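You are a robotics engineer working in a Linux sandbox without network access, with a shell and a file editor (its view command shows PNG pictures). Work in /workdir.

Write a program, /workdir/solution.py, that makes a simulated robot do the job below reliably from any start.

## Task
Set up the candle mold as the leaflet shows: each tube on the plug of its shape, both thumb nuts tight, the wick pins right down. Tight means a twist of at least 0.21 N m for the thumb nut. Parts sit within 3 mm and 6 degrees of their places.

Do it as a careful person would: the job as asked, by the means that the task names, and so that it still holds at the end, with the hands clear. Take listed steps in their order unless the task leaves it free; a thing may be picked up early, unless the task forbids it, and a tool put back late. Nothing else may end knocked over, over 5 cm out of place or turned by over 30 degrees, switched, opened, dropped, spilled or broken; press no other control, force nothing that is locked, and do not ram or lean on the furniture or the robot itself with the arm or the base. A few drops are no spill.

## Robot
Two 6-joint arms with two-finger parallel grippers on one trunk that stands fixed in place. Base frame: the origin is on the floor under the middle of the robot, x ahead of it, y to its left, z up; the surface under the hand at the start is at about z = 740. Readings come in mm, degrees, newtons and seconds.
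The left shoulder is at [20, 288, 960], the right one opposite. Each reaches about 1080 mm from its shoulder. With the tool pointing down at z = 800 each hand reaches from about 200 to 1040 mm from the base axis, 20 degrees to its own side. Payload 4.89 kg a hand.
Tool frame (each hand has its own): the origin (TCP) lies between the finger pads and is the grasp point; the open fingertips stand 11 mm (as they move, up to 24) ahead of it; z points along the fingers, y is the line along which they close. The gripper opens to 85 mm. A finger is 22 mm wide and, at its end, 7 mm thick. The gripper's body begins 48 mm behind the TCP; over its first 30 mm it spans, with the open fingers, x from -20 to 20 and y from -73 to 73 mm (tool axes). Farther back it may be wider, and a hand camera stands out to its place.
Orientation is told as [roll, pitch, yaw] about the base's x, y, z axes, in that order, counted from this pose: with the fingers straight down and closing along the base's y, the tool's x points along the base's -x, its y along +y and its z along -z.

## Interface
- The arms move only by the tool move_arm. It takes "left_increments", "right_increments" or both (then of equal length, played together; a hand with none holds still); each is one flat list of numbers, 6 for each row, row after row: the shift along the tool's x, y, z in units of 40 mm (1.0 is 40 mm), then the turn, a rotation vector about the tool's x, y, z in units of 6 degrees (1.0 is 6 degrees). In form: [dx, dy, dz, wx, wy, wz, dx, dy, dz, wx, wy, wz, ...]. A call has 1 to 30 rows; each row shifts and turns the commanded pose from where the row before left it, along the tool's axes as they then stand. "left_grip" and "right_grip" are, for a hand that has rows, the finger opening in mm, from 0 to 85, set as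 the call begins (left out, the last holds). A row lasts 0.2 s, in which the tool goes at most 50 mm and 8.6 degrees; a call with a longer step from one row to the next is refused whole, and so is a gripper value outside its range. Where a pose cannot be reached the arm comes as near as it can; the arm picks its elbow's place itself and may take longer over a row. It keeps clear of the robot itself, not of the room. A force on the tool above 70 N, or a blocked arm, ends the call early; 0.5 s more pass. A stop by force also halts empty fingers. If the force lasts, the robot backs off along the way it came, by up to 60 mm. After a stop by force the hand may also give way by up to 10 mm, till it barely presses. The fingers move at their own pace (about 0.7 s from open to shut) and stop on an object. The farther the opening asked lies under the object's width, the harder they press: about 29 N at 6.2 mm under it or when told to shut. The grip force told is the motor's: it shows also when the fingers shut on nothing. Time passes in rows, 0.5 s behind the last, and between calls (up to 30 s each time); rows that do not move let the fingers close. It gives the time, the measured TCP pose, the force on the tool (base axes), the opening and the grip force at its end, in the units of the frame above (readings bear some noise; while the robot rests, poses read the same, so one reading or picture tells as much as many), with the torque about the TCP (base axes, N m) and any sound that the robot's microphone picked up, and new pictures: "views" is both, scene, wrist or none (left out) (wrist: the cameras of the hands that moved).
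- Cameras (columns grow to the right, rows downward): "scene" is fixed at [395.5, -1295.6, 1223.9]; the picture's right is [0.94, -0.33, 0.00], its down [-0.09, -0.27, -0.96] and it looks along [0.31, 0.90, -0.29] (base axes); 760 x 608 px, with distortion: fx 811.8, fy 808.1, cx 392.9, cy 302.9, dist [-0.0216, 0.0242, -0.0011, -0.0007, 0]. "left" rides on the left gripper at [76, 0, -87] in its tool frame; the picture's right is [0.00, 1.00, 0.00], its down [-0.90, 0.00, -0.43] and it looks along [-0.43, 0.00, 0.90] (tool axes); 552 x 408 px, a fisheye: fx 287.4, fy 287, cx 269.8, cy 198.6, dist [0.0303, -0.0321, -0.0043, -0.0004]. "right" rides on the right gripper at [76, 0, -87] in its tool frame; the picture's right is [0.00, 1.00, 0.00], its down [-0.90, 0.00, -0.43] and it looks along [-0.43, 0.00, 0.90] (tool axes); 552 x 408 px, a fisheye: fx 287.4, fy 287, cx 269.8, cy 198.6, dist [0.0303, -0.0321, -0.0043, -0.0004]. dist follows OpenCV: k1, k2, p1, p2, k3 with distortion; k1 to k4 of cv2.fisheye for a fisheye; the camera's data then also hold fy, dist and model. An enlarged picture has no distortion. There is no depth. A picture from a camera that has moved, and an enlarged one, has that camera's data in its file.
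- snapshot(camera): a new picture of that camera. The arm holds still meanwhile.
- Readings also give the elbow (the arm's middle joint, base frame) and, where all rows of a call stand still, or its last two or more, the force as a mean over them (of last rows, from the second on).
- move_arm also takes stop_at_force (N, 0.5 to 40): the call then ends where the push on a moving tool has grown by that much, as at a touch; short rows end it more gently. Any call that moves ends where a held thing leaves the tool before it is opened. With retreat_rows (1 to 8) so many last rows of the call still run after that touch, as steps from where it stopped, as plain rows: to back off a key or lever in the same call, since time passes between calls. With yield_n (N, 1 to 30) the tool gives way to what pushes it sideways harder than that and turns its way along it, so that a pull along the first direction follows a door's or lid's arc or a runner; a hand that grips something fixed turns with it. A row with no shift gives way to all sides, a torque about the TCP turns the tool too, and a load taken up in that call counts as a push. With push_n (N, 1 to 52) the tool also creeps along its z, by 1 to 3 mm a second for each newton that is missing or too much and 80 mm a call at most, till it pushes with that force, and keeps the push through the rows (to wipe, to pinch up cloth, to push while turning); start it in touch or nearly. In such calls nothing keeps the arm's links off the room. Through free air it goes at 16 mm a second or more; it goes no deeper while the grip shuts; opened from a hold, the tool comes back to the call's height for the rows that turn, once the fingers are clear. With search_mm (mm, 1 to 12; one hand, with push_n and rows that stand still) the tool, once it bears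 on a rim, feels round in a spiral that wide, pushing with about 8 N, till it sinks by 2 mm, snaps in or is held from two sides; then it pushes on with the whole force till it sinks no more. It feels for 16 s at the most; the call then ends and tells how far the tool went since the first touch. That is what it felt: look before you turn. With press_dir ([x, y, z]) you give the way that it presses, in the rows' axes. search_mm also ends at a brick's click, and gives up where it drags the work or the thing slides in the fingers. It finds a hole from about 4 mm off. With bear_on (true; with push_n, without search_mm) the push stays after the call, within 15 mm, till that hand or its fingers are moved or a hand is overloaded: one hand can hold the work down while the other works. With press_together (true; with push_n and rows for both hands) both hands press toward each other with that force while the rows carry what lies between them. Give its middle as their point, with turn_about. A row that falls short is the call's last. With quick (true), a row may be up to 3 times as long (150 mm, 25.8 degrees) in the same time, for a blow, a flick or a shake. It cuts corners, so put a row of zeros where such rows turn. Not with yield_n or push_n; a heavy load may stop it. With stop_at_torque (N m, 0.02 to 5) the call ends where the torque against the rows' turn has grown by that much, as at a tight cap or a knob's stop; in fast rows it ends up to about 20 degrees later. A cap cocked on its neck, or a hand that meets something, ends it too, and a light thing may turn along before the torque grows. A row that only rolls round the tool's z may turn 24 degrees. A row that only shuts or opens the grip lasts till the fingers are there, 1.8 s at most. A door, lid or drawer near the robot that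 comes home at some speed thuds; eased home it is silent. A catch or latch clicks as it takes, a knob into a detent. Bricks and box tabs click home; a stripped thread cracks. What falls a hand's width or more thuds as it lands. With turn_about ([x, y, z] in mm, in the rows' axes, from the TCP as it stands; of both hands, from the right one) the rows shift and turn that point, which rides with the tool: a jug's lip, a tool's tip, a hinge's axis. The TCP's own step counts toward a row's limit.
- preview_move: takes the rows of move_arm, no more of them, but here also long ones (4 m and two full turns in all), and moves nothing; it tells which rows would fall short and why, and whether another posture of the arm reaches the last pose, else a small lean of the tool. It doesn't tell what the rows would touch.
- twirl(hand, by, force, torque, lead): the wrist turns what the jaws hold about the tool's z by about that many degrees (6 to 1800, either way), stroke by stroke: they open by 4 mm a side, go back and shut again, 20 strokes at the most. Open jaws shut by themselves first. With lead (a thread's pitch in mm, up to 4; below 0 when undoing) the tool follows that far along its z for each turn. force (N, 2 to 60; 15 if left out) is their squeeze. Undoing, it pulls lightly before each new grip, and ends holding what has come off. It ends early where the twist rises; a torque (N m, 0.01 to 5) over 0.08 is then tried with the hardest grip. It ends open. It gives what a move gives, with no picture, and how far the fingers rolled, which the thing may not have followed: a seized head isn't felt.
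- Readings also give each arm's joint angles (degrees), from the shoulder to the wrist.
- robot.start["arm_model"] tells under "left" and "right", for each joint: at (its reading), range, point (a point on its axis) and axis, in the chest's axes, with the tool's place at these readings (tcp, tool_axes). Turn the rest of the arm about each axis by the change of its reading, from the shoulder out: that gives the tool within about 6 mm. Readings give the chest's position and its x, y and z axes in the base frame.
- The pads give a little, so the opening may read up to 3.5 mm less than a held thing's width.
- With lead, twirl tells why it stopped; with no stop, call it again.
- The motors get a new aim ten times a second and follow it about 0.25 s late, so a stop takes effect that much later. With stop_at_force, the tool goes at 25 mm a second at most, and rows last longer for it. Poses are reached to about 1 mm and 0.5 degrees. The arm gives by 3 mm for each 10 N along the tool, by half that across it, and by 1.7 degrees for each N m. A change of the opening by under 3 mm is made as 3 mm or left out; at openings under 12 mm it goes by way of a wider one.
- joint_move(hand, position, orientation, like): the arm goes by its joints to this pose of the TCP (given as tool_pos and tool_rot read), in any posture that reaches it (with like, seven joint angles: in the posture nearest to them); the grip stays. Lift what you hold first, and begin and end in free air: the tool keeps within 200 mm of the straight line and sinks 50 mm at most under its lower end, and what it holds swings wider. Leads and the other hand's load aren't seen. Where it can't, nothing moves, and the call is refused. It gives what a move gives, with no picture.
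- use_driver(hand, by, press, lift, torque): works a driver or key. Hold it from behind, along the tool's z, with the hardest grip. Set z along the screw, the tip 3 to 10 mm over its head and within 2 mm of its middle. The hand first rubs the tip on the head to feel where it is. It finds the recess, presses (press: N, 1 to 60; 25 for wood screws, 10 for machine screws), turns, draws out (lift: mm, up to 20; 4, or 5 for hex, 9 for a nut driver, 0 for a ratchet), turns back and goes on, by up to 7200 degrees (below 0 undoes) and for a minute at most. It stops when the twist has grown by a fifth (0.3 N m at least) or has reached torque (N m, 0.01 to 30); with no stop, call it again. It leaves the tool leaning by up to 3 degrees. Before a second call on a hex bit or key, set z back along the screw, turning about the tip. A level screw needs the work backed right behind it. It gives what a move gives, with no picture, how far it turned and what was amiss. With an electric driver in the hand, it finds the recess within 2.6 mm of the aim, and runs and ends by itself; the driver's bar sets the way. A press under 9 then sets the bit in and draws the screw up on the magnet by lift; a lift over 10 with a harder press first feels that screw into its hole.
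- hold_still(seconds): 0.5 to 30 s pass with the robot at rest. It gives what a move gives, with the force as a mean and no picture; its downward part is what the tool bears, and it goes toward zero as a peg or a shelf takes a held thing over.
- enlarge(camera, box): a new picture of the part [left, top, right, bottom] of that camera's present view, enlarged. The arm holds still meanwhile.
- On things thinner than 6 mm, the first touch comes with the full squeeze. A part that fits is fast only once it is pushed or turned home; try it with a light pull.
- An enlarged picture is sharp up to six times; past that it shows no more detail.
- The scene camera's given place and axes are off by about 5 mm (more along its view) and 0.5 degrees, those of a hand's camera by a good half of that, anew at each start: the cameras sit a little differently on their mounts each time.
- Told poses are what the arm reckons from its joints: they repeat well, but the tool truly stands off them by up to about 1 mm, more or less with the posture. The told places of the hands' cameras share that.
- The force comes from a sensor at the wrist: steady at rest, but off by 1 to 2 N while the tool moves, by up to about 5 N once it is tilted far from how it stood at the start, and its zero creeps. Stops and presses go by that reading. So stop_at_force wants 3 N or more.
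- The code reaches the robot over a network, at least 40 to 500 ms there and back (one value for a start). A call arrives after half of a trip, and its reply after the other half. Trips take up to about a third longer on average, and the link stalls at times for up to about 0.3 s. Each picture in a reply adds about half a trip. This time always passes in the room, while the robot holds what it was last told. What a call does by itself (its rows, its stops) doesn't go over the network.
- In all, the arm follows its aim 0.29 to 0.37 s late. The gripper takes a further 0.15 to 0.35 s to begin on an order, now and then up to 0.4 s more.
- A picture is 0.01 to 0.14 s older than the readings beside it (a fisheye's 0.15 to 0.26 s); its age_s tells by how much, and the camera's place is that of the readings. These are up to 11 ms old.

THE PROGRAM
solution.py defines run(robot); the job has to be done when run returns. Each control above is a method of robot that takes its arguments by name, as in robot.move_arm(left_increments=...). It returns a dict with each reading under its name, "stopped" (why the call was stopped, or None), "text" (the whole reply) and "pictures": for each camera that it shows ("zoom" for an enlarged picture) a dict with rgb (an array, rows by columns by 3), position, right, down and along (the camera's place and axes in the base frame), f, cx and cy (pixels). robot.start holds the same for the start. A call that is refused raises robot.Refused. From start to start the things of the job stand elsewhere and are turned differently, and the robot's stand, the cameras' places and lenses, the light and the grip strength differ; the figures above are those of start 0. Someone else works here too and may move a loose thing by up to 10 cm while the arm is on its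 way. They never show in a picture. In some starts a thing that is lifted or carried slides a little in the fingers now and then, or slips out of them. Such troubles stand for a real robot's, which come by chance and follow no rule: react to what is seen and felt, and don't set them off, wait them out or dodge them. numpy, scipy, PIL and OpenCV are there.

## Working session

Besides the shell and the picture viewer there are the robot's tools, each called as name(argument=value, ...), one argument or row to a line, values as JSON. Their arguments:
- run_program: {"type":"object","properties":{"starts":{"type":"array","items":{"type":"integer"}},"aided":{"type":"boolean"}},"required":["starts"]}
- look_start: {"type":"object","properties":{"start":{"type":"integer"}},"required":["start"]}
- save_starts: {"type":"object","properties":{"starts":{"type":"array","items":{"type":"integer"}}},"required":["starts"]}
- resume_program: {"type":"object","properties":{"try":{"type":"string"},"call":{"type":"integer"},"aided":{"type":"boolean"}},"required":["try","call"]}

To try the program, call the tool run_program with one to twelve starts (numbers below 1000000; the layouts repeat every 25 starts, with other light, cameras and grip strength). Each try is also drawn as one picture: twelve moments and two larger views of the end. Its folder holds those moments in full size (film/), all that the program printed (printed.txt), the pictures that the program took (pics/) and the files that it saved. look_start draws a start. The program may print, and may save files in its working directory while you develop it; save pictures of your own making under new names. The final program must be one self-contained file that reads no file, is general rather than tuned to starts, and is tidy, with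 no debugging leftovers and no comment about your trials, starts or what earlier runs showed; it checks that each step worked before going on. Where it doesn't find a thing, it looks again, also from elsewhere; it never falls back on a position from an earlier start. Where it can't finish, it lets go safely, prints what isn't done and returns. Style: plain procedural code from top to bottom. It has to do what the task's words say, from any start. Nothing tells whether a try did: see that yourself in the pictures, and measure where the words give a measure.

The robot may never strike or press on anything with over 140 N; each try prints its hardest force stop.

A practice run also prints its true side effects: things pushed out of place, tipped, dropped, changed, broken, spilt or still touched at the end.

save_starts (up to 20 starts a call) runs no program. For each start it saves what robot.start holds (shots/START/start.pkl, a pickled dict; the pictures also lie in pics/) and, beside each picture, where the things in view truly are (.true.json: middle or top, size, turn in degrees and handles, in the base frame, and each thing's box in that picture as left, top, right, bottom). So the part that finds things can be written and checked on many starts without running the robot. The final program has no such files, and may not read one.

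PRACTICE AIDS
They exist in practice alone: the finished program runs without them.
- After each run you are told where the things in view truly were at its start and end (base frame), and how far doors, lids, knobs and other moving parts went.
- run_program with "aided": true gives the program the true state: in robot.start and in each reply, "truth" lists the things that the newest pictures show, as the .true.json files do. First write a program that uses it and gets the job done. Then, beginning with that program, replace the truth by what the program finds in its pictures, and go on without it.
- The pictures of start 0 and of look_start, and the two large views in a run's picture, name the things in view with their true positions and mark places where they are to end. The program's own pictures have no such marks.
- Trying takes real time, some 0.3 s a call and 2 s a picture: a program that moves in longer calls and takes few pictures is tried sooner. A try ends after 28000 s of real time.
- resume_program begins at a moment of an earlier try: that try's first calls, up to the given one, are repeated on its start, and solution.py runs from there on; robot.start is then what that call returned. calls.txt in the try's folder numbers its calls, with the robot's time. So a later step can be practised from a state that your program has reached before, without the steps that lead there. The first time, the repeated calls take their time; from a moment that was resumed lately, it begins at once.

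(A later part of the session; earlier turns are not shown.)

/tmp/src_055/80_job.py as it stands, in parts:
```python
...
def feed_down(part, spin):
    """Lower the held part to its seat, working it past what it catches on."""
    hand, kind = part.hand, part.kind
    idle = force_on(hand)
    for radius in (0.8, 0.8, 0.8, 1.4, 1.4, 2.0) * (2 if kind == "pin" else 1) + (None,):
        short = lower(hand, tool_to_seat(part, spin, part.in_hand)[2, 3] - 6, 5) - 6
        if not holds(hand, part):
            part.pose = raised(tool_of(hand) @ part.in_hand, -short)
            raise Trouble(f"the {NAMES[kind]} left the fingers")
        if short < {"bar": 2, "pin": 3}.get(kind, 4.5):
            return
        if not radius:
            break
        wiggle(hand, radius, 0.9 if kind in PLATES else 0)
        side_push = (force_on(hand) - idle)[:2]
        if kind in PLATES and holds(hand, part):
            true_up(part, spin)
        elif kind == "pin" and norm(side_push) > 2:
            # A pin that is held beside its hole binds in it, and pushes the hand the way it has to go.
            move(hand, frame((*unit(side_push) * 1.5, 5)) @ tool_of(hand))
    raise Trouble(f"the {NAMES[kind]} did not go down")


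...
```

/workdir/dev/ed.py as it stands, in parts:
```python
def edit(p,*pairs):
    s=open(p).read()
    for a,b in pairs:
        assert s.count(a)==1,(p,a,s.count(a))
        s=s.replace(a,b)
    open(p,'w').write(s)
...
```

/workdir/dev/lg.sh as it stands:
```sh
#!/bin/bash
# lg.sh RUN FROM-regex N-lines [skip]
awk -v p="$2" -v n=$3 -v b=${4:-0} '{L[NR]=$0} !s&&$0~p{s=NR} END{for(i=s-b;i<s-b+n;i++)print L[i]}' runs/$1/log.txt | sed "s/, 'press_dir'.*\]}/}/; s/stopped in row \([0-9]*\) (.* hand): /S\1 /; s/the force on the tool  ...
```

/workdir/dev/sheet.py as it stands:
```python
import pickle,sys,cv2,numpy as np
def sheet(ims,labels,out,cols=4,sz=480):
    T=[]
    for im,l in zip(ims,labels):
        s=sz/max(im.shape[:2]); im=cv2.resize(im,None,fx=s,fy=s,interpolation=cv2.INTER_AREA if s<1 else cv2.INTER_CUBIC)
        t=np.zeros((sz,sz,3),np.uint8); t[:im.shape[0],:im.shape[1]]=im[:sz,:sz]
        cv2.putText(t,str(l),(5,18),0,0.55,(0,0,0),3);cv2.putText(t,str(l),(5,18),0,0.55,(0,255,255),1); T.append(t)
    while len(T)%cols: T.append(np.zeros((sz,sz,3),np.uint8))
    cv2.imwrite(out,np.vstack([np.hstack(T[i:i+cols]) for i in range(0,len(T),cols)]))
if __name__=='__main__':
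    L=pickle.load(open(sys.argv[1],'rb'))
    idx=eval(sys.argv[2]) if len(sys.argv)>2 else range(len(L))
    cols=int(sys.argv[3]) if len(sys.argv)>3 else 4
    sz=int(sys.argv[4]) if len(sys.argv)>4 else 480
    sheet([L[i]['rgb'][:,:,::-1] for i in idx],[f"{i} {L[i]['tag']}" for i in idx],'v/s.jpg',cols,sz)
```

View /workdir/runs/058_start120/film.png

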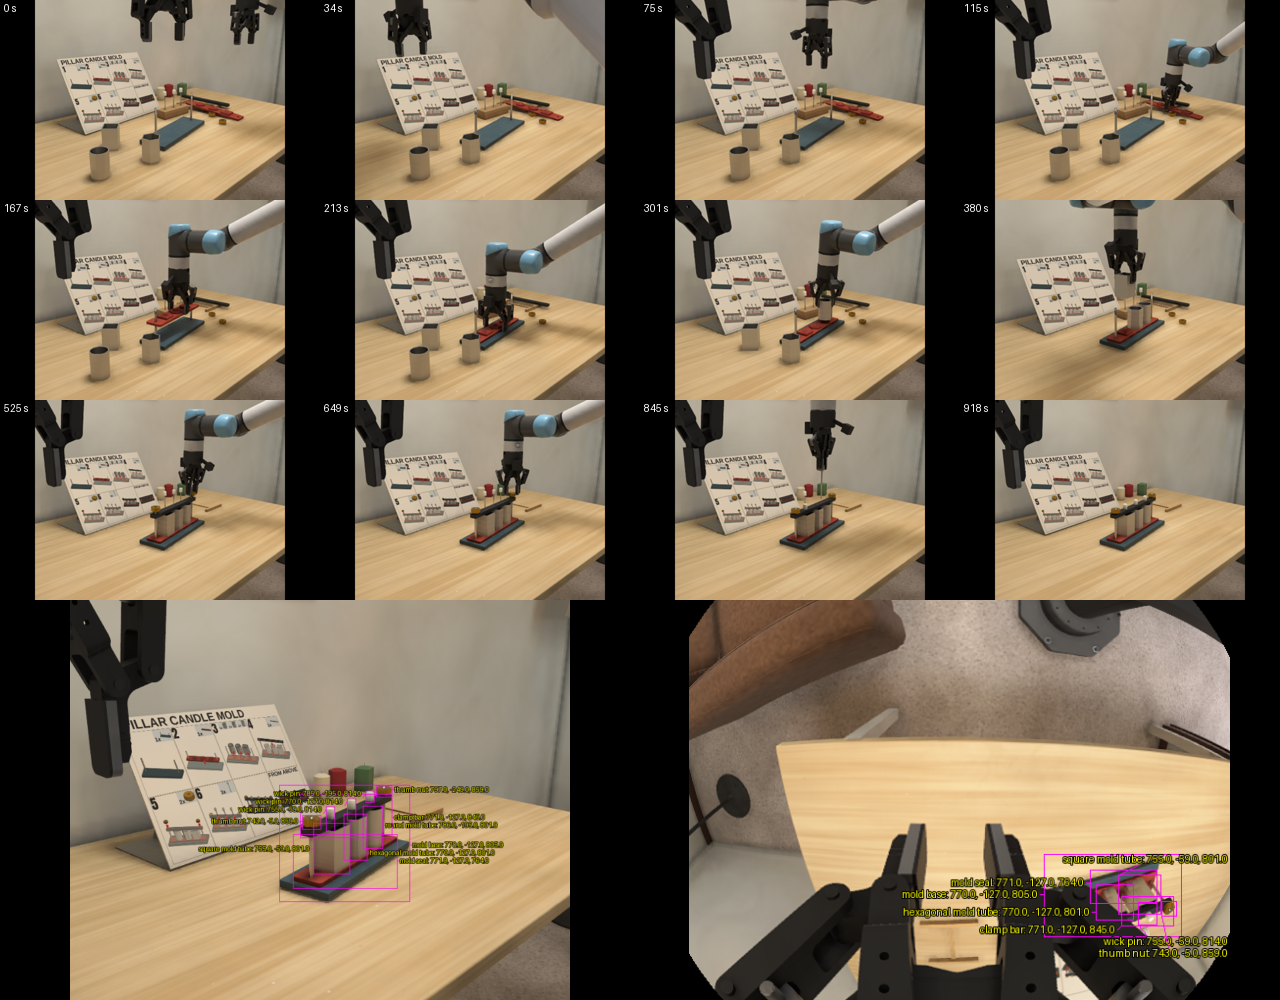

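```bash
cd /workdir && grep -n "idle\|swing\|TIGHTENED\|  left " runs/058_start115/log.txt | tail -48 | cut -c1-120; grep -n "grip': 0.0" runs/058_start115/log.txt | tail -8 | cut -c1-200
```

```text
248:  swing 120 -> 120 False [0.14, 0.11, -0.03] [-1.4, -4.1, -0.4]
251:  left -0.03
253:  idle 0.12 now 0.12
254:  swing 120 -> 120 False [0.16, 0.05, 0.02] [-1.8, -3.7, 0.5]
257:  left -0.38
259:  idle 0.13 now 0.14
260:  swing 120 -> 121 False [-0.09, 0.16, -0.03] [3.1, -2.7, -0.1]
263:  left -0.51
265:  idle 0.12 now 0.10
267:  swing 120 -> 86 True [0.2, -0.05, -0.24] [0.9, -3.6, -0.5]
270:  left 2.14
272:  idle 0.01 now -0.01
273:  swing 13 -> 13 False [0.06, 0.02, 0.08] [-1.3, -3.0, -0.6]
274:  swing 47 -> 47 False [0.02, 0.08, 0.11] [3.5, -1.0, 0.1]
275:  swing 47 -> 47 False [-0.01, 0.1, 0.12] [4.2, -1.0, -0.9]
276:  swing 47 -> 47 False [0.03, 0.0, 0.08] [3.3, -1.6, -0.4]
277:  swing 47 -> 47 False [0.01, 0.09, 0.08] [0.9, -1.0, -0.5]
278:  swing 47 -> 47 False [0.0, 0.05, 0.1] [-1.8, -3.4, -1.0]
279:  swing 47 -> 47 False [-0.09, 0.0, 0.11] [-0.5, 0.5, -0.3]
282:  left 1.17
284:  idle 0.01 now 0.00
285:  swing 47 -> 47 False [-0.06, 0.04, 0.14] [-1.4, -2.7, -0.3]
286:  swing 42 -> 42 False [0.17, 0.28, 0.14] [1.0, -1.0, -0.6]
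287:  swing 41 -> 41 False [0.07, 0.1, 0.16] [0.7, -0.2, -1.0]
288:  swing 34 -> 34 False [-0.02, 0.02, 0.2] [0.1, -0.8, -0.3]
289:  swing 18 -> 18 False [-0.04, 0.14, 0.2] [0.5, -0.7, 0.0]
290:  swing 18 -> 18 False [0.07, 0.03, 0.23] [0.6, -0.4, -0.2]
291:  swing 13 -> 13 False [0.19, -0.01, 0.23] [0.5, -1.0, -0.3]
292:  swing 13 -> 13 False [0.1, 0.03, 0.23] [-0.3, -0.8, -0.8]
293:  swing 13 -> 13 False [0.04, -0.03, 0.27] [0.2, -0.2, -0.4]
294:  swing 13 -> 13 False [-0.05, 0.1, 0.29] [0.3, -0.1, -0.8]
295:  swing 13 -> 13 False [0.05, 0.0, 0.31] [0.7, -0.7, -0.5]
296:  swing 13 -> 13 False [-0.02, 0.08, 0.27] [0.7, 0.3, -1.0]
297:  swing 13 -> 13 False [0.02, 0.11, 0.1] [0.5, -0.1, -0.4]
299:  TIGHTENED -125.0
301:  left -0.34
303:  idle 0.09 now 0.31
304:  swing 13 -> 13 False [0.31, 0.03, 0.28] [3.3, 0.5, -1.7]
305:  swing 13 -> 13 False [0.25, 0.13, 0.34] [1.8, -1.6, -1.0]
306:  swing 13 -> 13 False [0.2, 0.0, 0.34] [2.9, -1.8, -1.0]
307:  swing 13 -> 13 False [0.16, 0.1, 0.1] [1.6, -2.4, -0.3]
309:  TIGHTENED 125.0
311:  left 0.60
313:  idle 0.02 now 0.04
314:  swing 13 -> 13 False [0.08, 0.05, 0.31] [1.6, -4.2, -0.3]
315:  swing 13 -> 13 False [0.04, 0.05, 0.34] [-1.0, -3.2, 0.0]
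316:  swing 13 -> 13 False [-0.05, 0.03, 0.36] [-1.3, -2.6, -0.1]
318:  TIGHTENED -125.0
264:    t776 move_arm right {'right_grip': 0.0} [921.1, -36.9, 880.2] F [1.6, -1.2, -1.0] M [0.26, 0.1, 0.08] gap 29.3 24.6 
271:    t794 move_arm right {'right_grip': 0.0} [674.2, -2.7, 881.1] F [-0.4, -2.4, 0.2] M [-0.11, 0.05, -0.01] gap 28.9 24.6 
283:    t810 move_arm right {'right_grip': 0.0} [674.8, -2.8, 880.7] F [-0.4, -3.6, -0.4] M [0.06, 0.05, 0.0] gap 29.6 25.2 
302:    t839 move_arm right {'right_grip': 0.0} [921.4, -36.2, 880.1] F [-0.8, -1.1, -0.8] M [0.22, 0.2, 0.32] gap 29.3 24.8 
312:    t858 move_arm right {'right_grip': 0.0} [675.2, -2.9, 879.8] F [-0.2, -3.9, 0.1] M [0.06, 0.07, 0.04] gap 29.3 24.7 
322:    t874 move_arm right {'right_grip': 0.0} [901.0, -253.0, 865.5] F [0.1, -0.3, -0.1] M [0.04, 0.0, 0.01] gap 14.8 24.4 
339:    t918 move_arm right {'right_grip': 0.0} [930.5, -158.9, 867.6] F [0.1, -0.2, 0.0] M [0.05, 0.01, 0.01] gap 14.8 24.6 
356:    t962 move_arm right {'right_grip': 0.0} [909.7, -206.3, 866.4] F [0.0, -0.7, 0.1] M [0.13, -0.02, 0.02] gap 14.8 24.9 
```

```bash
cd /workdir && python3 - <<'EOF'
import sys;sys.path.insert(0,'dev')
from ed import *
edit('src/80_job.py',('''(0.8, 0.8, 0.8, 1.4, 1.4, 2.0) * (2 if kind == "pin" else 1) + (None,):''','''(0.8, 0.8, 0.8, 1.4, 1.4, 2.0) * 2 + (None,):'''))
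EOF
python3 dev/build.py dev/dbg.py dev/e1.py
```

```text
(no output)
```

run_program(
  starts=[124,125,126,127,128,129,130,131,132,133,134,135],
)

```text
start 124: the program ran to its end; ended at 1069 s after 497 calls; force stops 0; side effects: none; picture: runs/059_start124/film.png
truly, at the start (base frame, mm): mold base middle [691.0, 21.0, 805.0], turned -178.0 degrees; mold seal middle [820.0, -544.0, 748.0], turned -2.0 degrees; round mold tube middle [784.0, 148.0, 777.0], turned 162.0 degrees; hexagonal mold tube middle [694.0, 141.0, 777.0], turned -87.0 degrees; square mold tube middle [946.0, 227.0, 777.0], turned 14.0 degrees; clamp bar middle [848.0, -422.0, 760.0], turned -159.0 degrees; wick pin middle [880.0, -115.0, 802.0], turned -80.0 degrees; wick pin middle [887.0, -166.0, 802.0], turned -80.0 degrees; wick pin middle [897.0, -214.0, 802.0], turned -80.0 degrees; thumb nut middle [709.0, -233.0, 748.0], turned -164.0 degrees; thumb nut middle [813.0, -271.0, 748.0], turned -29.0 degrees
truly, at the end (base frame, mm): mold base middle [691.0, 21.0, 805.0], turned -178.0 degrees; mold seal middle [691.0, 21.0, 764.0], turned 2.0 degrees; round mold tube middle [621.0, 19.0, 801.0], turned 150.0 degrees; hexagonal mold tube middle [691.0, 20.0, 801.0], turned -118.0 degrees; square mold tube middle [760.0, 23.0, 801.0], turned 1.0 degrees; clamp bar middle [692.0, 21.0, 845.0], turned -179.0 degrees; wick pin middle [691.0, 21.0, 814.0], turned -78.0 degrees; wick pin middle [762.0, 22.0, 814.0], turned -63.0 degrees; wick pin middle [622.0, 19.0, 814.0], turned -47.0 degrees; thumb nut middle [566.0, 18.0, 859.0], turned -143.0 degrees; thumb nut middle [816.0, 25.0, 859.0], turned -143.0 degrees
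t414 fingers did not close on thumb nut | t424 thumb nut is not where it was seen | The mold is set up.

start 125: the program ran to its end; ended at 898 s after 426 calls; force stops 0; side effects: none; picture: runs/059_start125/film.png
truly, at the start (base frame, mm): mold base middle [763.0, -26.0, 805.0], turned -79.0 degrees; mold seal middle [802.0, -381.0, 762.0], turned -4.0 degrees; round mold tube middle [939.0, 239.0, 777.0], turned -18.0 degrees; hexagonal mold tube middle [778.0, 198.0, 777.0], turned -79.0 degrees; square mold tube middle [944.0, 67.0, 777.0], turned 3.0 degrees; clamp bar middle [826.0, -479.0, 760.0], turned 174.0 degrees; wick pin middle [903.0, -157.0, 802.0], turned -67.0 degrees; wick pin middle [921.0, -206.0, 802.0], turned -67.0 degrees; wick pin middle [942.0, -250.0, 802.0], turned -67.0 degrees; thumb nut middle [705.0, -246.0, 748.0], turned -55.0 degrees; thumb nut middle [802.0, -221.0, 748.0], turned -92.0 degrees; parts rest middle [800.0, -413.0, 747.0], turned -4.0 degrees
truly, at the end (base frame, mm): mold base middle [763.0, -26.0, 805.0], turned -79.0 degrees; mold seal middle [763.0, -26.0, 764.0], turned 101.0 degrees; round mold tube middle [777.0, -96.0, 801.0], turned -53.0 degrees; hexagonal mold tube middle [764.0, -27.0, 801.0], turned -139.0 degrees; square mold tube middle [750.0, 42.0, 801.0], turned -80.0 degrees; clamp bar middle [764.0, -26.0, 845.0], turned -79.0 degrees; wick pin middle [764.0, -26.0, 814.0], turned -56.0 degrees; wick pin middle [776.0, -94.0, 814.0], turned -57.0 degrees; wick pin middle [751.0, 42.0, 814.0], turned -42.0 degrees; thumb nut middle [740.0, 96.0, 859.0], turned -31.0 degrees; thumb nut middle [786.0, -149.0, 859.0], turned -126.0 degrees
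The mold is set up.

start 126: the program ran to its end; ended at 1115 s after 512 calls; force stops 0; side effects: none; picture: runs/059_start126/film.png
truly, at the start (base frame, mm): mold base middle [732.0, -108.0, 805.0], turned 97.0 degrees; mold seal middle [845.0, -439.0, 762.0], turned 0.0 degrees; round mold tube middle [863.0, 182.0, 777.0], turned 73.0 degrees; hexagonal mold tube middle [937.0, -40.0, 777.0], turned -82.0 degrees; square mold tube middle [919.0, 92.0, 777.0], turned 29.0 degrees; clamp bar middle [833.0, -610.0, 754.0], turned -138.0 degrees; wick pin middle [881.0, -178.0, 802.0], turned -89.0 degrees; wick pin middle [880.0, -230.0, 802.0], turned -89.0 degrees; wick pin middle [883.0, -278.0, 802.0], turned -89.0 degrees; thumb nut middle [650.0, -361.0, 748.0], turned -99.0 degrees; thumb nut middle [778.0, -368.0, 748.0], turned -79.0 degrees; parts rest middle [845.0, -471.0, 747.0], turned 0.0 degrees
truly, at the end (base frame, mm): mold base middle [732.0, -109.0, 805.0], turned 97.0 degrees; mold seal middle [732.0, -109.0, 764.0], turned 98.0 degrees; round mold tube middle [741.0, -178.0, 801.0], turned 35.0 degrees; hexagonal mold tube middle [732.0, -109.0, 801.0], turned 97.0 degrees; square mold tube middle [723.0, -40.0, 801.0], turned 7.0 degrees; clamp bar middle [732.0, -109.0, 845.0], turned -83.0 degrees; wick pin middle [732.0, -109.0, 814.0], turned -82.0 degrees; wick pin middle [741.0, -178.0, 814.0], turned -81.0 degrees; wick pin middle [723.0, -40.0, 814.0], turned -66.0 degrees; thumb nut middle [748.0, -233.0, 859.0], turned -156.0 degrees; thumb nut middle [716.0, 15.0, 859.0], turned -90.0 degrees
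t249 hexagonal tube did not come up | lay hex | t528 fingers did not close on thumb nut | t539 thumb nut is not where it was seen | The mold is set up.

start 127: the program ran to its end; ended at 995 s after 500 calls; force stops 0; side effects: none; picture: runs/059_start127/film.png
truly, at the start (base frame, mm): mold base middle [674.0, -65.0, 805.0], turned -22.0 degrees; mold seal middle [927.0, -423.0, 762.0], turned 170.0 degrees; round mold tube middle [740.0, 192.0, 777.0], turned -56.0 degrees; hexagonal mold tube middle [839.0, 91.0, 777.0], turned 128.0 degrees; square mold tube middle [929.0, 88.0, 777.0], turned -104.0 degrees; clamp bar middle [858.0, -564.0, 746.0], turned -8.0 degrees; wick pin middle [893.0, -78.0, 802.0], turned -76.0 degrees; wick pin middle [903.0, -128.0, 802.0], turned -76.0 degrees; wick pin middle [916.0, -175.0, 802.0], turned -76.0 degrees; thumb nut middle [703.0, -306.0, 748.0], turned -91.0 degrees; thumb nut middle [729.0, -249.0, 748.0], turned -123.0 degrees
truly, at the end (base frame, mm): mold base middle [674.0, -66.0, 805.0], turned -21.0 degrees; mold seal middle [675.0, -66.0, 764.0], turned 159.0 degrees; round mold tube middle [739.0, -91.0, 801.0], turned -100.0 degrees; hexagonal mold tube middle [675.0, -66.0, 801.0], turned 98.0 degrees; square mold tube middle [610.0, -40.0, 801.0], turned -111.0 degrees; clamp bar middle [675.0, -65.0, 845.0], turned -21.0 degrees; wick pin middle [609.0, -40.0, 814.0], turned -68.0 degrees; wick pin middle [674.0, -65.0, 814.0], turned -68.0 degrees; wick pin middle [740.0, -90.0, 814.0], turned -83.0 degrees; thumb nut middle [558.0, -20.0, 859.0], turned -67.0 degrees; thumb nut middle [791.0, -111.0, 859.0], turned 168.0 degrees
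t140 seal left fingers | t271 round tube did not come up | The mold is set up.

start 128: the program ran to its end; ended at 906 s after 434 calls; force stops 0; side effects: none; picture: runs/059_start128/film.png
truly, at the start (base frame, mm): mold base middle [679.0, -136.0, 805.0], turned 158.0 degrees; mold seal middle [843.0, -413.0, 762.0], turned -2.0 degrees; round mold tube middle [881.0, 120.0, 777.0], turned -159.0 degrees; hexagonal mold tube middle [696.0, 53.0, 777.0], turned -146.0 degrees; square mold tube middle [927.0, -50.0, 777.0], turned 136.0 degrees; clamp bar middle [869.0, -620.0, 746.0], turned 180.0 degrees; wick pin middle [923.0, -191.0, 802.0], turned -101.0 degrees; wick pin middle [911.0, -241.0, 802.0], turned -101.0 degrees; wick pin middle [903.0, -290.0, 802.0], turned -101.0 degrees; thumb nut middle [628.0, -280.0, 748.0], turned -107.0 degrees; thumb nut middle [744.0, -306.0, 748.0], turned -62.0 degrees; parts rest middle [842.0, -445.0, 747.0], turned -2.0 degrees
truly, at the end (base frame, mm): mold base middle [679.0, -137.0, 805.0], turned 158.0 degrees; mold seal middle [680.0, -137.0, 764.0], turned -22.0 degrees; round mold tube middle [614.0, -111.0, 801.0], turned 178.0 degrees; hexagonal mold tube middle [679.0, -137.0, 801.0], turned -142.0 degrees; square mold tube middle [744.0, -163.0, 801.0], turned 68.0 degrees; clamp bar middle [680.0, -137.0, 845.0], turned 158.0 degrees; wick pin middle [744.0, -163.0, 814.0], turned -93.0 degrees; wick pin middle [679.0, -137.0, 814.0], turned -93.0 degrees; wick pin middle [614.0, -110.0, 814.0], turned -78.0 degrees; thumb nut middle [795.0, -184.0, 859.0], turned 169.0 degrees; thumb nut middle [563.0, -90.0, 859.0], turned -39.0 degrees
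The mold is set up.

start 129: the program ran to its end; ended at 1117 s after 488 calls; force stops 0; side effects: none; picture: runs/059_start129/film.png
truly, at the start (base frame, mm): mold base middle [743.0, -44.0, 805.0], turned -178.0 degrees; mold seal middle [805.0, -359.0, 759.0], turned -13.0 degrees; round mold tube middle [882.0, 203.0, 777.0], turned -90.0 degrees; hexagonal mold tube middle [756.0, 241.0, 777.0], turned -9.0 degrees; square mold tube middle [796.0, 125.0, 777.0], turned -156.0 degrees; clamp bar middle [799.0, -455.0, 760.0], turned -175.0 degrees; wick pin middle [910.0, -161.0, 802.0], turned -87.0 degrees; wick pin middle [910.0, -212.0, 802.0], turned -88.0 degrees; wick pin middle [914.0, -260.0, 802.0], turned -88.0 degrees; thumb nut middle [811.0, -317.0, 748.0], turned -100.0 degrees; thumb nut middle [721.0, -148.0, 748.0], turned -92.0 degrees; pin block middle [912.0, -212.0, 758.0], turned -88.0 degrees; parts rest middle [884.0, -451.0, 747.0], turned -10.0 degrees
truly, at the end (base frame, mm): mold base middle [743.0, -44.0, 805.0], turned -178.0 degrees; mold seal middle [743.0, -44.0, 764.0], turned 2.0 degrees; round mold tube middle [673.0, -46.0, 801.0], turned -118.0 degrees; hexagonal mold tube middle [743.0, -44.0, 801.0], turned 2.0 degrees; square mold tube middle [813.0, -41.0, 801.0], turned -177.0 degrees; clamp bar middle [743.0, -44.0, 845.0], turned -178.0 degrees; wick pin middle [813.0, -41.0, 814.0], turned -87.0 degrees; wick pin middle [743.0, -44.0, 814.0], turned -70.0 degrees; wick pin middle [673.0, -47.0, 814.0], turned -70.0 degrees; thumb nut middle [618.0, -49.0, 859.0], turned -52.0 degrees; thumb nut middle [868.0, -39.0, 859.0], turned -170.0 degrees
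t459 thumb nut did not come up | The mold is set up.

start 130: the program ran to its end; ended at 899 s after 496 calls; force stops 0; side effects: none; picture: runs/059_start130/film.png
truly, at the start (base frame, mm): mold base middle [654.0, -173.0, 805.0], turned -177.0 degrees; mold seal middle [820.0, -462.0, 762.0], turned -4.0 degrees; round mold tube middle [767.0, 177.0, 777.0], turned 130.0 degrees; hexagonal mold tube middle [720.0, 21.0, 777.0], turned -93.0 degrees; square mold tube middle [822.0, -52.0, 777.0], turned -114.0 degrees; clamp bar middle [815.0, -539.0, 760.0], turned -4.0 degrees; wick pin middle [891.0, -136.0, 802.0], turned -79.0 degrees; wick pin middle [898.0, -187.0, 802.0], turned -79.0 degrees; wick pin middle [909.0, -235.0, 802.0], turned -79.0 degrees; thumb nut middle [684.0, -390.0, 748.0], turned -175.0 degrees; thumb nut middle [716.0, -333.0, 748.0], turned -80.0 degrees; parts rest middle [818.0, -494.0, 747.0], turned -4.0 degrees; pin block middle [900.0, -187.0, 758.0], turned -79.0 degrees
truly, at the end (base frame, mm): mold base middle [654.0, -173.0, 805.0], turned -177.0 degrees; mold seal middle [654.0, -174.0, 764.0], turned 3.0 degrees; round mold tube middle [584.0, -176.0, 801.0], turned 103.0 degrees; hexagonal mold tube middle [654.0, -173.0, 801.0], turned -117.0 degrees; square mold tube middle [724.0, -170.0, 801.0], turned -87.0 degrees; clamp bar middle [654.0, -173.0, 845.0], turned 3.0 degrees; wick pin middle [655.0, -173.0, 814.0], turned -77.0 degrees; wick pin middle [724.0, -169.0, 814.0], turned -75.0 degrees; wick pin middle [584.0, -176.0, 814.0], turned -59.0 degrees; thumb nut middle [779.0, -167.0, 859.0], turned 147.0 degrees; thumb nut middle [529.0, -179.0, 859.0], turned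 -87.0 degrees
t233 held thing left tool; commanded pose | The mold is set up.

start 131: the program ran to its end; ended at 962 s after 431 calls; force stops 0; side effects: none; picture: runs/059_start131/film.png
truly, at the start (base frame, mm): mold base middle [690.0, -97.0, 805.0], turned 26.0 degrees; mold seal middle [875.0, -375.0, 762.0], turned -9.0 degrees; round mold tube middle [736.0, 209.0, 777.0], turned 16.0 degrees; hexagonal mold tube middle [704.0, 124.0, 777.0], turned 72.0 degrees; square mold tube middle [876.0, 246.0, 777.0], turned -48.0 degrees; clamp bar middle [737.0, -549.0, 746.0], turned 32.0 degrees; wick pin middle [905.0, -82.0, 802.0], turned -97.0 degrees; wick pin middle [897.0, -132.0, 802.0], turned -97.0 degrees; wick pin middle [893.0, -181.0, 802.0], turned -97.0 degrees; thumb nut middle [613.0, -267.0, 748.0], turned -148.0 degrees; thumb nut middle [912.0, -275.0, 748.0], turned 57.0 degrees; parts rest middle [870.0, -407.0, 747.0], turned -9.0 degrees; pin block middle [898.0, -133.0, 758.0], turned -97.0 degrees
truly, at the end (base frame, mm): mold base middle [690.0, -98.0, 805.0], turned 26.0 degrees; mold seal middle [690.0, -97.0, 764.0], turned 26.0 degrees; round mold tube middle [626.0, -128.0, 801.0], turned -17.0 degrees; hexagonal mold tube middle [690.0, -97.0, 801.0], turned 86.0 degrees; square mold tube middle [753.0, -67.0, 801.0], turned -64.0 degrees; clamp bar middle [690.0, -97.0, 845.0], turned 26.0 degrees; wick pin middle [626.0, -128.0, 814.0], turned -100.0 degrees; wick pin middle [753.0, -67.0, 814.0], turned -101.0 degrees; wick pin middle [690.0, -97.0, 814.0], turned -71.0 degrees; thumb nut middle [802.0, -43.0, 859.0], turned 168.0 degrees; thumb nut middle [577.0, -152.0, 859.0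], turned 40.0 degrees
The mold is set up.

start 132: the program ran to its end; ended at 1157 s after 571 calls; force stops 0; side effects: none; picture: runs/059_start132/film.png
truly, at the start (base frame, mm): mold base middle [766.0, -48.0, 805.0], turned -103.0 degrees; mold seal middle [906.0, -396.0, 762.0], turned 6.0 degrees; round mold tube middle [900.0, 217.0, 777.0], turned 104.0 degrees; hexagonal mold tube middle [803.0, 156.0, 777.0], turned 87.0 degrees; square mold tube middle [952.0, 78.0, 777.0], turned 122.0 degrees; clamp bar middle [878.0, -597.0, 746.0], turned 131.0 degrees; wick pin middle [905.0, -205.0, 802.0], turned -74.0 degrees; wick pin middle [916.0, -255.0, 802.0], turned -74.0 degrees; wick pin middle [931.0, -302.0, 802.0], turned -74.0 degrees; thumb nut middle [666.0, -278.0, 748.0], turned -67.0 degrees; thumb nut middle [783.0, -315.0, 748.0], turned 96.0 degrees
truly, at the end (base frame, mm): mold base middle [766.0, -48.0, 805.0], turned -103.0 degrees; mold seal middle [766.0, -48.0, 764.0], turned 77.0 degrees; round mold tube middle [750.0, -115.0, 802.0], turned 53.0 degrees; hexagonal mold tube middle [766.0, -48.0, 802.0], turned 17.0 degrees; square mold tube middle [782.0, 20.0, 802.0], turned 77.0 degrees; clamp bar middle [594.0, 96.0, 746.0], turned -89.0 degrees; wick pin middle [905.0, -205.0, 802.0], turned -74.0 degrees; wick pin middle [916.0, -255.0, 802.0], turned -74.0 degrees; wick pin middle [931.0, -302.0, 802.0], turned -74.0 degrees; thumb nut middle [666.0, -278.0, 748.0], turned -67.0 degrees; thumb nut middle [783.0, -315.0, 748.0], turned 96.0 degrees
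t363 clamp bar is not in fingers as it sh | t390 clamp bar is not in fingers as it sh | t509 clamp bar did not go down | lay bar | t597 clamp bar is not in fingers as it sh | t631 clamp bar is not in fingers as it sh | t692 clamp bar is not in fingers as it sh | lay bar | t856 clamp bar did not go down | t884 clamp bar is not in fingers as it sh | t1005 clamp bar did not go down | lay bar | t1103 clamp bar is not in fingers as it sh | t1113 clamp bar is not in fingers as it sh | t1123 clamp bar is not in fingers as it sh | Stopped: the clamp bar is not in the fingers as it should be. Not in place: clamp bar, thumb nut, thumb nut, wick pin, wick pin, wick pin. The thumb nuts are not tight.
lay bar |

start 133: the program ran to its end; ended at 883 s after 462 calls; force stops 0; side effects: none; picture: runs/059_start133/film.png
truly, at the start (base frame, mm): mold base middle [715.0, -53.0, 805.0], turned 8.0 degrees; mold seal middle [709.0, -360.0, 762.0], turned -1.0 degrees; round mold tube middle [872.0, 293.0, 777.0], turned -107.0 degrees; hexagonal mold tube middle [676.0, 146.0, 777.0], turned -155.0 degrees; square mold tube middle [878.0, 89.0, 777.0], turned 22.0 degrees; clamp bar middle [999.0, -481.0, 746.0], turned -69.0 degrees; wick pin middle [957.0, -118.0, 802.0], turned -107.0 degrees; wick pin middle [940.0, -166.0, 802.0], turned -107.0 degrees; wick pin middle [927.0, -213.0, 802.0], turned -107.0 degrees; thumb nut middle [622.0, -311.0, 748.0], turned -87.0 degrees; thumb nut middle [783.0, -163.0, 748.0], turned 126.0 degrees; parts rest middle [724.0, -425.0, 747.0], turned 3.0 degrees; pin block middle [941.0, -167.0, 758.0], turned -107.0 degrees
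truly, at the end (base frame, mm): mold base middle [715.0, -53.0, 805.0], turned 8.0 degrees; mold seal middle [716.0, -53.0, 764.0], turned 8.0 degrees; round mold tube middle [646.0, -63.0, 801.0], turned -143.0 degrees; hexagonal mold tube middle [716.0, -53.0, 801.0], turned -172.0 degrees; square mold tube middle [785.0, -43.0, 801.0], turned 8.0 degrees; clamp bar middle [715.0, -53.0, 845.0], turned 8.0 degrees; wick pin middle [646.0, -62.0, 814.0], turned -100.0 degrees; wick pin middle [785.0, -43.0, 814.0], turned -99.0 degrees; wick pin middle [715.0, -53.0, 814.0], turned -85.0 degrees; thumb nut middle [839.0, -35.0, 859.0], turned -136.0 degrees; thumb nut middle [592.0, -70.0, 859.0], turned 134.0 degrees
t159 round tube is not where it was seen | The mold is set up.

start 134: the program ran to its end; ended at 1022 s after 470 calls; force stops 0; side effects: none; picture: runs/059_start134/film.png
truly, at the start (base frame, mm): mold base middle [696.0, -105.0, 805.0], turned -16.0 degrees; mold seal middle [991.0, -417.0, 748.0], turned 91.0 degrees; round mold tube middle [827.0, 287.0, 777.0], turned -155.0 degrees; hexagonal mold tube middle [909.0, 50.0, 777.0], turned -95.0 degrees; square mold tube middle [914.0, 158.0, 777.0], turned -63.0 degrees; clamp bar middle [625.0, -383.0, 746.0], turned -107.0 degrees; wick pin middle [920.0, -178.0, 802.0], turned -92.0 degrees; wick pin middle [917.0, -229.0, 802.0], turned -92.0 degrees; wick pin middle [917.0, -278.0, 802.0], turned -92.0 degrees; thumb nut middle [744.0, -295.0, 748.0], turned 29.0 degrees; thumb nut middle [856.0, -251.0, 748.0], turned 16.0 degrees; parts rest middle [850.0, -455.0, 747.0], turned 0.0 degrees; pin block middle [918.0, -229.0, 758.0], turned -92.0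 degrees
truly, at the end (base frame, mm): mold base middle [696.0, -104.0, 805.0], turned -15.0 degrees; mold seal middle [696.0, -105.0, 764.0], turned 165.0 degrees; round mold tube middle [764.0, -122.0, 801.0], turned 174.0 degrees; hexagonal mold tube middle [696.0, -105.0, 801.0], turned -75.0 degrees; square mold tube middle [628.0, -86.0, 801.0], turned -105.0 degrees; clamp bar middle [696.0, -104.0, 845.0], turned 165.0 degrees; wick pin middle [696.0, -105.0, 814.0], turned -77.0 degrees; wick pin middle [763.0, -124.0, 814.0], turned -77.0 degrees; wick pin middle [628.0, -86.0, 814.0], turned -78.0 degrees; thumb nut middle [576.0, -71.0, 859.0], turned 44.0 degrees; thumb nut middle [817.0, -137.0, 859.0], turned -30.0 degrees
t211 seal is not in fingers as it should  | The mold is set up.

start 135: the program ran to its end; ended at 969 s after 431 calls; force stops 0; side effects: none; picture: runs/059_start135/film.png
truly, at the start (base frame, mm): mold base middle [758.0, -62.0, 805.0], turned -79.0 degrees; mold seal middle [803.0, -377.0, 762.0], turned 177.0 degrees; round mold tube middle [775.0, 290.0, 777.0], turned -72.0 degrees; hexagonal mold tube middle [744.0, 164.0, 777.0], turned -25.0 degrees; square mold tube middle [870.0, 139.0, 777.0], turned 100.0 degrees; clamp bar middle [906.0, -541.0, 755.0], turned -23.0 degrees; wick pin middle [932.0, -155.0, 802.0], turned -107.0 degrees; wick pin middle [915.0, -204.0, 802.0], turned -107.0 degrees; wick pin middle [903.0, -251.0, 802.0], turned -107.0 degrees; thumb nut middle [721.0, -273.0, 748.0], turned -108.0 degrees; thumb nut middle [777.0, -288.0, 748.0], turned -166.0 degrees; parts rest middle [774.0, -417.0, 747.0], turned -18.0 degrees
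truly, at the end (base frame, mm): mold base middle [758.0, -62.0, 805.0], turned -79.0 degrees; mold seal middle [758.0, -62.0, 764.0], turned -79.0 degrees; round mold tube middle [745.0, 6.0, 801.0], turned -105.0 degrees; hexagonal mold tube middle [758.0, -63.0, 801.0], turned -79.0 degrees; square mold tube middle [772.0, -132.0, 801.0], turned 11.0 degrees; clamp bar middle [758.0, -62.0, 845.0], turned 101.0 degrees; wick pin middle [758.0, -63.0, 814.0], turned -110.0 degrees; wick pin middle [771.0, -132.0, 814.0], turned -96.0 degrees; wick pin middle [745.0, 7.0, 814.0], turned -81.0 degrees; thumb nut middle [734.0, 60.0, 859.0], turned -114.0 degrees; thumb nut middle [782.0, -185.0, 859.0], turned 150.0 degrees
The mold is set up.
```

```bash
cd /workdir && dev/lg.sh 059_start132 'TROUBLE' 75 14 | cut -c1-190
```

```text
 fit#283 bar pics[39] share 0.44 [832.5 -545.06 898.21 0.9 -1.27 130.93] d [-1.91 1.19 -2.68 1.3 -0.67 0.12]
 in hand [-1.91 -1.19 29.06 -178.7 0.67 -0.12] gap 24.0 30.8
 fit#293 base pics[40] share 0.98 [765.72 -48.86 739.79 -0. 0.01 77.03] d [-0.83 2.49 -0.21 -0. 0.01 -0.16]
 fit#297 bar pics[41] share 0.44 [763.53 -50.13 877.53 -0.78 -1.71 -103.2 ] d [1.52 -0.81 -1.51 -0.88 -1.54 -0.23]
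 in hand [-0.37 -0.42 30.57 -179.58 2.21 0.15] gap 24.0 30.6
 hover [0.22 0.07 138.96 0.01 -0.29 -179.76]
 t347 right {'saf': 5} [765.6, -49.6, 876.1] F [-0.2, -1.1, 2.7] M [-0.05, 0.09, -0.01] gap 24.0 31.1 S5 
 t353 right {'push_n': 4} [765.6, -50.1, 875.9] F [1.4, -1.6, 1.9] M [0.16, 0.05, -0.07] gap 24.0 30.5 
 fit#311 bar pics[42] share 0.39 [766.49 -46.8 844.5 -0.05 5.06 -103.14] d [-1.71 -0.13 -0.87 -0.16 4.77 -0.11]
 in hand [-2.04 -0.3 31.51 -179.74 -2.57 0.23] gap 24.0 30.5
 trued [0.38 0.67 115.44 -0.23 -0.02 -179.88]
 t357 right {'saf': 5} [764.2, -49.2, 875.7] F [-0.1, -0.6, 1.8] M [0.06, -0.02, 0.04] gap 24.0 31.0 S3 
 t363 right {'push_n': 4} [764.7, -49.7, 875.5] F [0.8, -0.7, 2.7] M [-0.04, -0.03, -0.05] gap 24.0 31.0 
 fit#323 bar pics[43] share 0.27 [765.55 -47.63 843.99 0.22 4.76 -102.98] d [-1.6 0.28 0.07 0.35 4.79 0.07]
 TROUBLE t363 n165 the clamp bar is not in the fingers as it should be
== mark 168 bar t=368 real=540
 fit#332 base pics[44] share 0.96 [765.61 -48.51 740. 0. 0.01 77.07] d [0.32 0.18 0. 0. 0.01 0.04]
 fit#335 bar pics[45] share 0.33 [765.35 -48.01 876.09 -0.07 -0.91 -102.24] d [-0.58 -0.18 -2.73 -0.13 -0.78 0.7 ]
 in hand [-2.74 -0.13 34.22 -179.84 -1.79 -0.47] gap 24.0 31.2
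 hover [0.56 -0.13 138.32 0.05 0.19 -179.8 ]
 t384 right {'saf': 5} [765.8, -50.0, 876.2] F [-0.5, 0.0, -0.9] M [-0.07, -0.04, 0.02] gap 24.0 30.7 S5 
 t390 right {'push_n': 4} [765.5, -50.7, 875.0] F [0.2, -0.8, 3.9] M [-0.25, 0.02, 0.0] gap 24.0 30.7 
 fit#349 bar pics[46] share 0.29 [765.7 -48.37 842.59 -0.4 4.15 -103.18] d [-0.65 -0.47 1.87 -0.55 4.16 -0.16]
 TROUBLE t390 n184 the clamp bar is not in the fingers as it should be
== mark 187 bar t=395 real=588
 fit#357 base pics[47] share 0.97 [765.76 -48.61 740. -0.02 0.03 77.06] d [-0.07 -0.17 0. -0.02 0.03 -0.01]
 fit#359 bar pics[48] share 0.32 [765.35 -48.96 879.38 0.1 0.1 -102.9 ] d [0.6 -0.14 0.75 -0.14 -0.29 0.13]
 in hand [-2.11 0.01 33.48 -179.98 -1.5 -0.6 ] gap 24.0 30.7
 hover [-0.08 -0.22 138.77 0.08 -0.08 -179.96]
 t405 right {'saf': 5} [765.4, -50.1, 875.5] F [0.1, -0.3, 0.5] M [-0.15, 0.06, 0.02] gap 24.0 31.3 S5 
 t411 right {'push_n': 4} [765.8, -50.0, 875.4] F [0.8, -0.4, 1.9] M [-0.06, 0.02, -0.03] gap 24.0 30.6 
 fit#379 bar pics[49] share 0.33 [766.07 -50.02 843.41 0.17 -5.04 -102.55] d [1.14 0.21 1.54 0.07 -4.94 0.56]
 in hand [-0.94 -0.21 31.97 -179.9 3.44 -1.15] gap 24.0 30.6
 trued [0.4 -0.08 112.52 0.24 -0.31 -179.81]
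 t414 right {'saf': 5} [765.0, -51.2, 878.8] F [0.2, -0.2, -1.4] M [-0.09, 0.03, 0.02] gap 24.0 31.0 S2 
 t420 right {'push_n': 4} [764.8, -51.1, 877.5] F [0.5, -1.0, 2.0] M [-0.23, 0.06, 0.05] gap 24.0 30.4 
 fit#391 bar pics[50] share 0.39 [764.84 -50.54 846.25 -0.31 -4.28 -102.84] d [2. -0.41 0.61 -0.57 -3.74 0.13]
 in hand [1.03 0.16 31.24 179.52 7.18 -1.28] gap 24.0 30.4
 trued [-0.13 -0.34 113.88 -0.23 0.24 -179.9 ]
 t424 right {'saf': 5} [765.5, -51.6, 881.1] F [0.4, -0.3, -1.7] M [-0.02, 0.07, 0.02] gap 24.0 30.8 S2 
 t429 right {'push_n': 4} [765.4, -50.9, 878.8] F [-0.2, -1.2, 3.1] M [-0.32, 0.15, 0.03] gap 24.0 30.5 
 fit#395 bar pics[51] share 0.46 [766.39 -48.47 848.32 0.36 0.37 -102.86] d [0.21 0.36 0.66 0.38 0.55 -0.09]
 in hand [1.14 -0.21 30.57 179.92 6.63 -1.18] gap 24.0 30.5
 trued [-0.07 0.61 108.11 0.04 0.3 -179.78]
 t432 right {'saf': 5} [764.9, -51.2, 875.2] F [0.9, -1.0, 1.4] M [0.05, 0.12, 0.04] gap 24.0 30.8 S2 
 t438 right {'push_n': 4} [765.2, -51.5, 875.1] F [1.8, -1.4, 3.2] M [-0.03, 0.01, -0.03] gap 24.0 30.8 
 fit#415 bar pics[52] share 0.41 [765.61 -50.22 846.22 -0.12 -2.41 -103.4 ] d [1.24 -0.22 1.6 -0.28 -2.78 -0.06]
 in hand [2.19 -0.02 28.83 179.65 9.4 -1.13] gap 24.0 30.8
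 trued [0.49 1.16 109.5 -0.28 0.22 -179.83]
 t441 right {'saf': 5} [764.3, -50.7, 877.2] F [0.7, -0.3, -2.1] M [-0.03, 0.11, 0.03] gap 24.0 30.3 S2 
 t446 right {'push_n': 4} [765.2, -51.0, 874.9] F [0.9, -2.0, 2.8] M [0.06, -0.01, 0.01] gap 24.0 30.0 
 fit#419 bar pics[53] share 0.42 [765.83 -48.44 847.28 -0.07 0.69 -102.95] d [-0.09 -0.13 1.18 -0.1 0.7 -0.14]
 in hand [1.91 0.1 27.68 179.57 8.71 -0.99] gap 24.0 30.0
 trued [0.88 0.66 107.37 -0.38 0.62 179.83]
 t449 right {'saf': 5} [764.7, -50.0, 875.0] F [0.3, -0.6, 0.5] M [0.09, 0.04, 0.08] gap 24.0 30.8 S2 
 t455 right {'push_n': 4} [764.7, -50.3, 874.9] F [1.6, -0.1, 1.0] M [0.21, 0.04, -0.05] gap 24.0 31.1 
 fit#435 bar pics[54] share 0.38 [765.67 -45.5 846.34 -0.33 6.41 -103.56] d [-2.39 -0.07 -0.94 -0.06 6.02 -0.51]
 in hand [-0.31 0.22 28.97 179.6 2.69 -0.44] gap 24.0 31.1
 trued [0.27 0.07 119.77 0.1 0.03 -179.74]
 t459 right {'saf': 5} [764.7, -50.0, 874.8] F [0.6, 0.2, 1.5] M [-0.02, 0.0, 0.04] gap 24.0 30.8 S3 
 t465 right {'push_n': 4} [765.7, -50.1, 874.8] F [0.5, -0.7, 1.8] M [0.17, -0.11, -0.08] gap 24.0 30.9 
 fit#443 bar pics[55] share 0.37 [766.06 -48.77 845.16 -0.1 -1.51 -102.45] d [0.3 0.1 -0.72 -0.02 -1.52 0.62]
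 in hand [0.02 0.12 29.67 179.55 4.2 -1.07] gap 24.0 30.9
 trued [-0.6 0.72 106.38 -0.01 -0.68 -179.42]
 t467 right {'saf': 5} [764.4, -50.7, 875.2] F [0.1, -0.3, -1.0] M [-0.03, 0.02, 0.01] gap 24.0 30.7 S2 
 t473 right {'push_n': 4} [765.1, -50.6, 874.5] F [0.4, -1.3, 2.6] M [-0.05, 0.07, -0.04] gap 24.0 30.6 
 fit#455 bar pics[56] share 0.37 [765.42 -49.04 844.94 -0.15 -1.56 -102.65] d [0.29 -0.26 0.05 -0.37 -1.04 0.23]
 in hand [0.32 0.37 29.59 179.16 5.24 -1.31] gap 24.0 30.6
 trued [0.12 1.06 106.28 -0.04 -0.23 -179.52]
 t476 right {'saf': 5} [764.7, -50.7, 874.5] F [0.1, -0.5, 0.4] M [-0.07, 0.03, 0.03] gap 24.0 31.3 S2 
 t482 right {'push_n': 4} [765.1, -50.9, 874.4] F [0.4, -0.7, 2.6] M [0.01, 0.1, -0.06] gap 24.0 30.9 
 fit#467 bar pics[57] share 0.36 [765.28 -49.05 845.56 -0.41 -1.12 -102.78] d [0.52 -0.17 0.67 -0.19 -1.06 0.06]
 in hand [0.78 0.53 28.88 178.97 6.3 -1.38] gap 24.0 30.9
 trued [0.31 0.17 106.7 0.09 -0.1 -179.69]
 t484 right {'saf': 5} [765.3, -51.1, 874.5] F [0.5, -0.6, 0.3] M [-0.04, 0.05, 0.02] gap 24.0 30.3 S2 
```

```bash
cd /workdir && grep -n "== mark.* bar" runs/059_start132/log.txt | head -2; grep -n -A6 "== mark.* bar" runs/059_start132/log.txt | head -8 | cut -c1-170; python3 dev/draw.py 059_start132 "[281,283,297,311,323,335]"
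```

```text
70:== mark 137 bar t=299 real=432
89:== mark 168 bar t=368 real=540
70:== mark 137 bar t=299 real=432
71-bar grip 3.2 right 24.0 [ 834.08 -542.42  775.11 -179.05   -0.41  130.64]
72-    fit#245 bar pics[38] share 0.66 [ 831.87 -544.19  741.13   -0.32   -0.36  130.85] d [-0.15  2.27 -7.65 -1.26  0.06  0.21]
73-    t321 move_arm right {'right_grip': 0.0} [832.4, -544.7, 768.2] F [0.0, -0.2, -0.3] M [-0.06, -0.07, 0.0] gap 24.0 30.7 
74-    fit#283 bar pics[39] share 0.44 [ 832.5  -545.06  898.21    0.9    -1.27  130.93] d [-1.91  1.19 -2.68  1.3  -0.67  0.12]
75-  in hand [  -1.91   -1.19   29.06 -178.7     0.67   -0.12] gap 24.0 30.8
76-    fit#293 base pics[40] share 0.98 [765.72 -48.86 739.79  -0.     0.01  77.03] d [-0.83  2.49 -0.21 -0.    0.01 -0.16]
--
```

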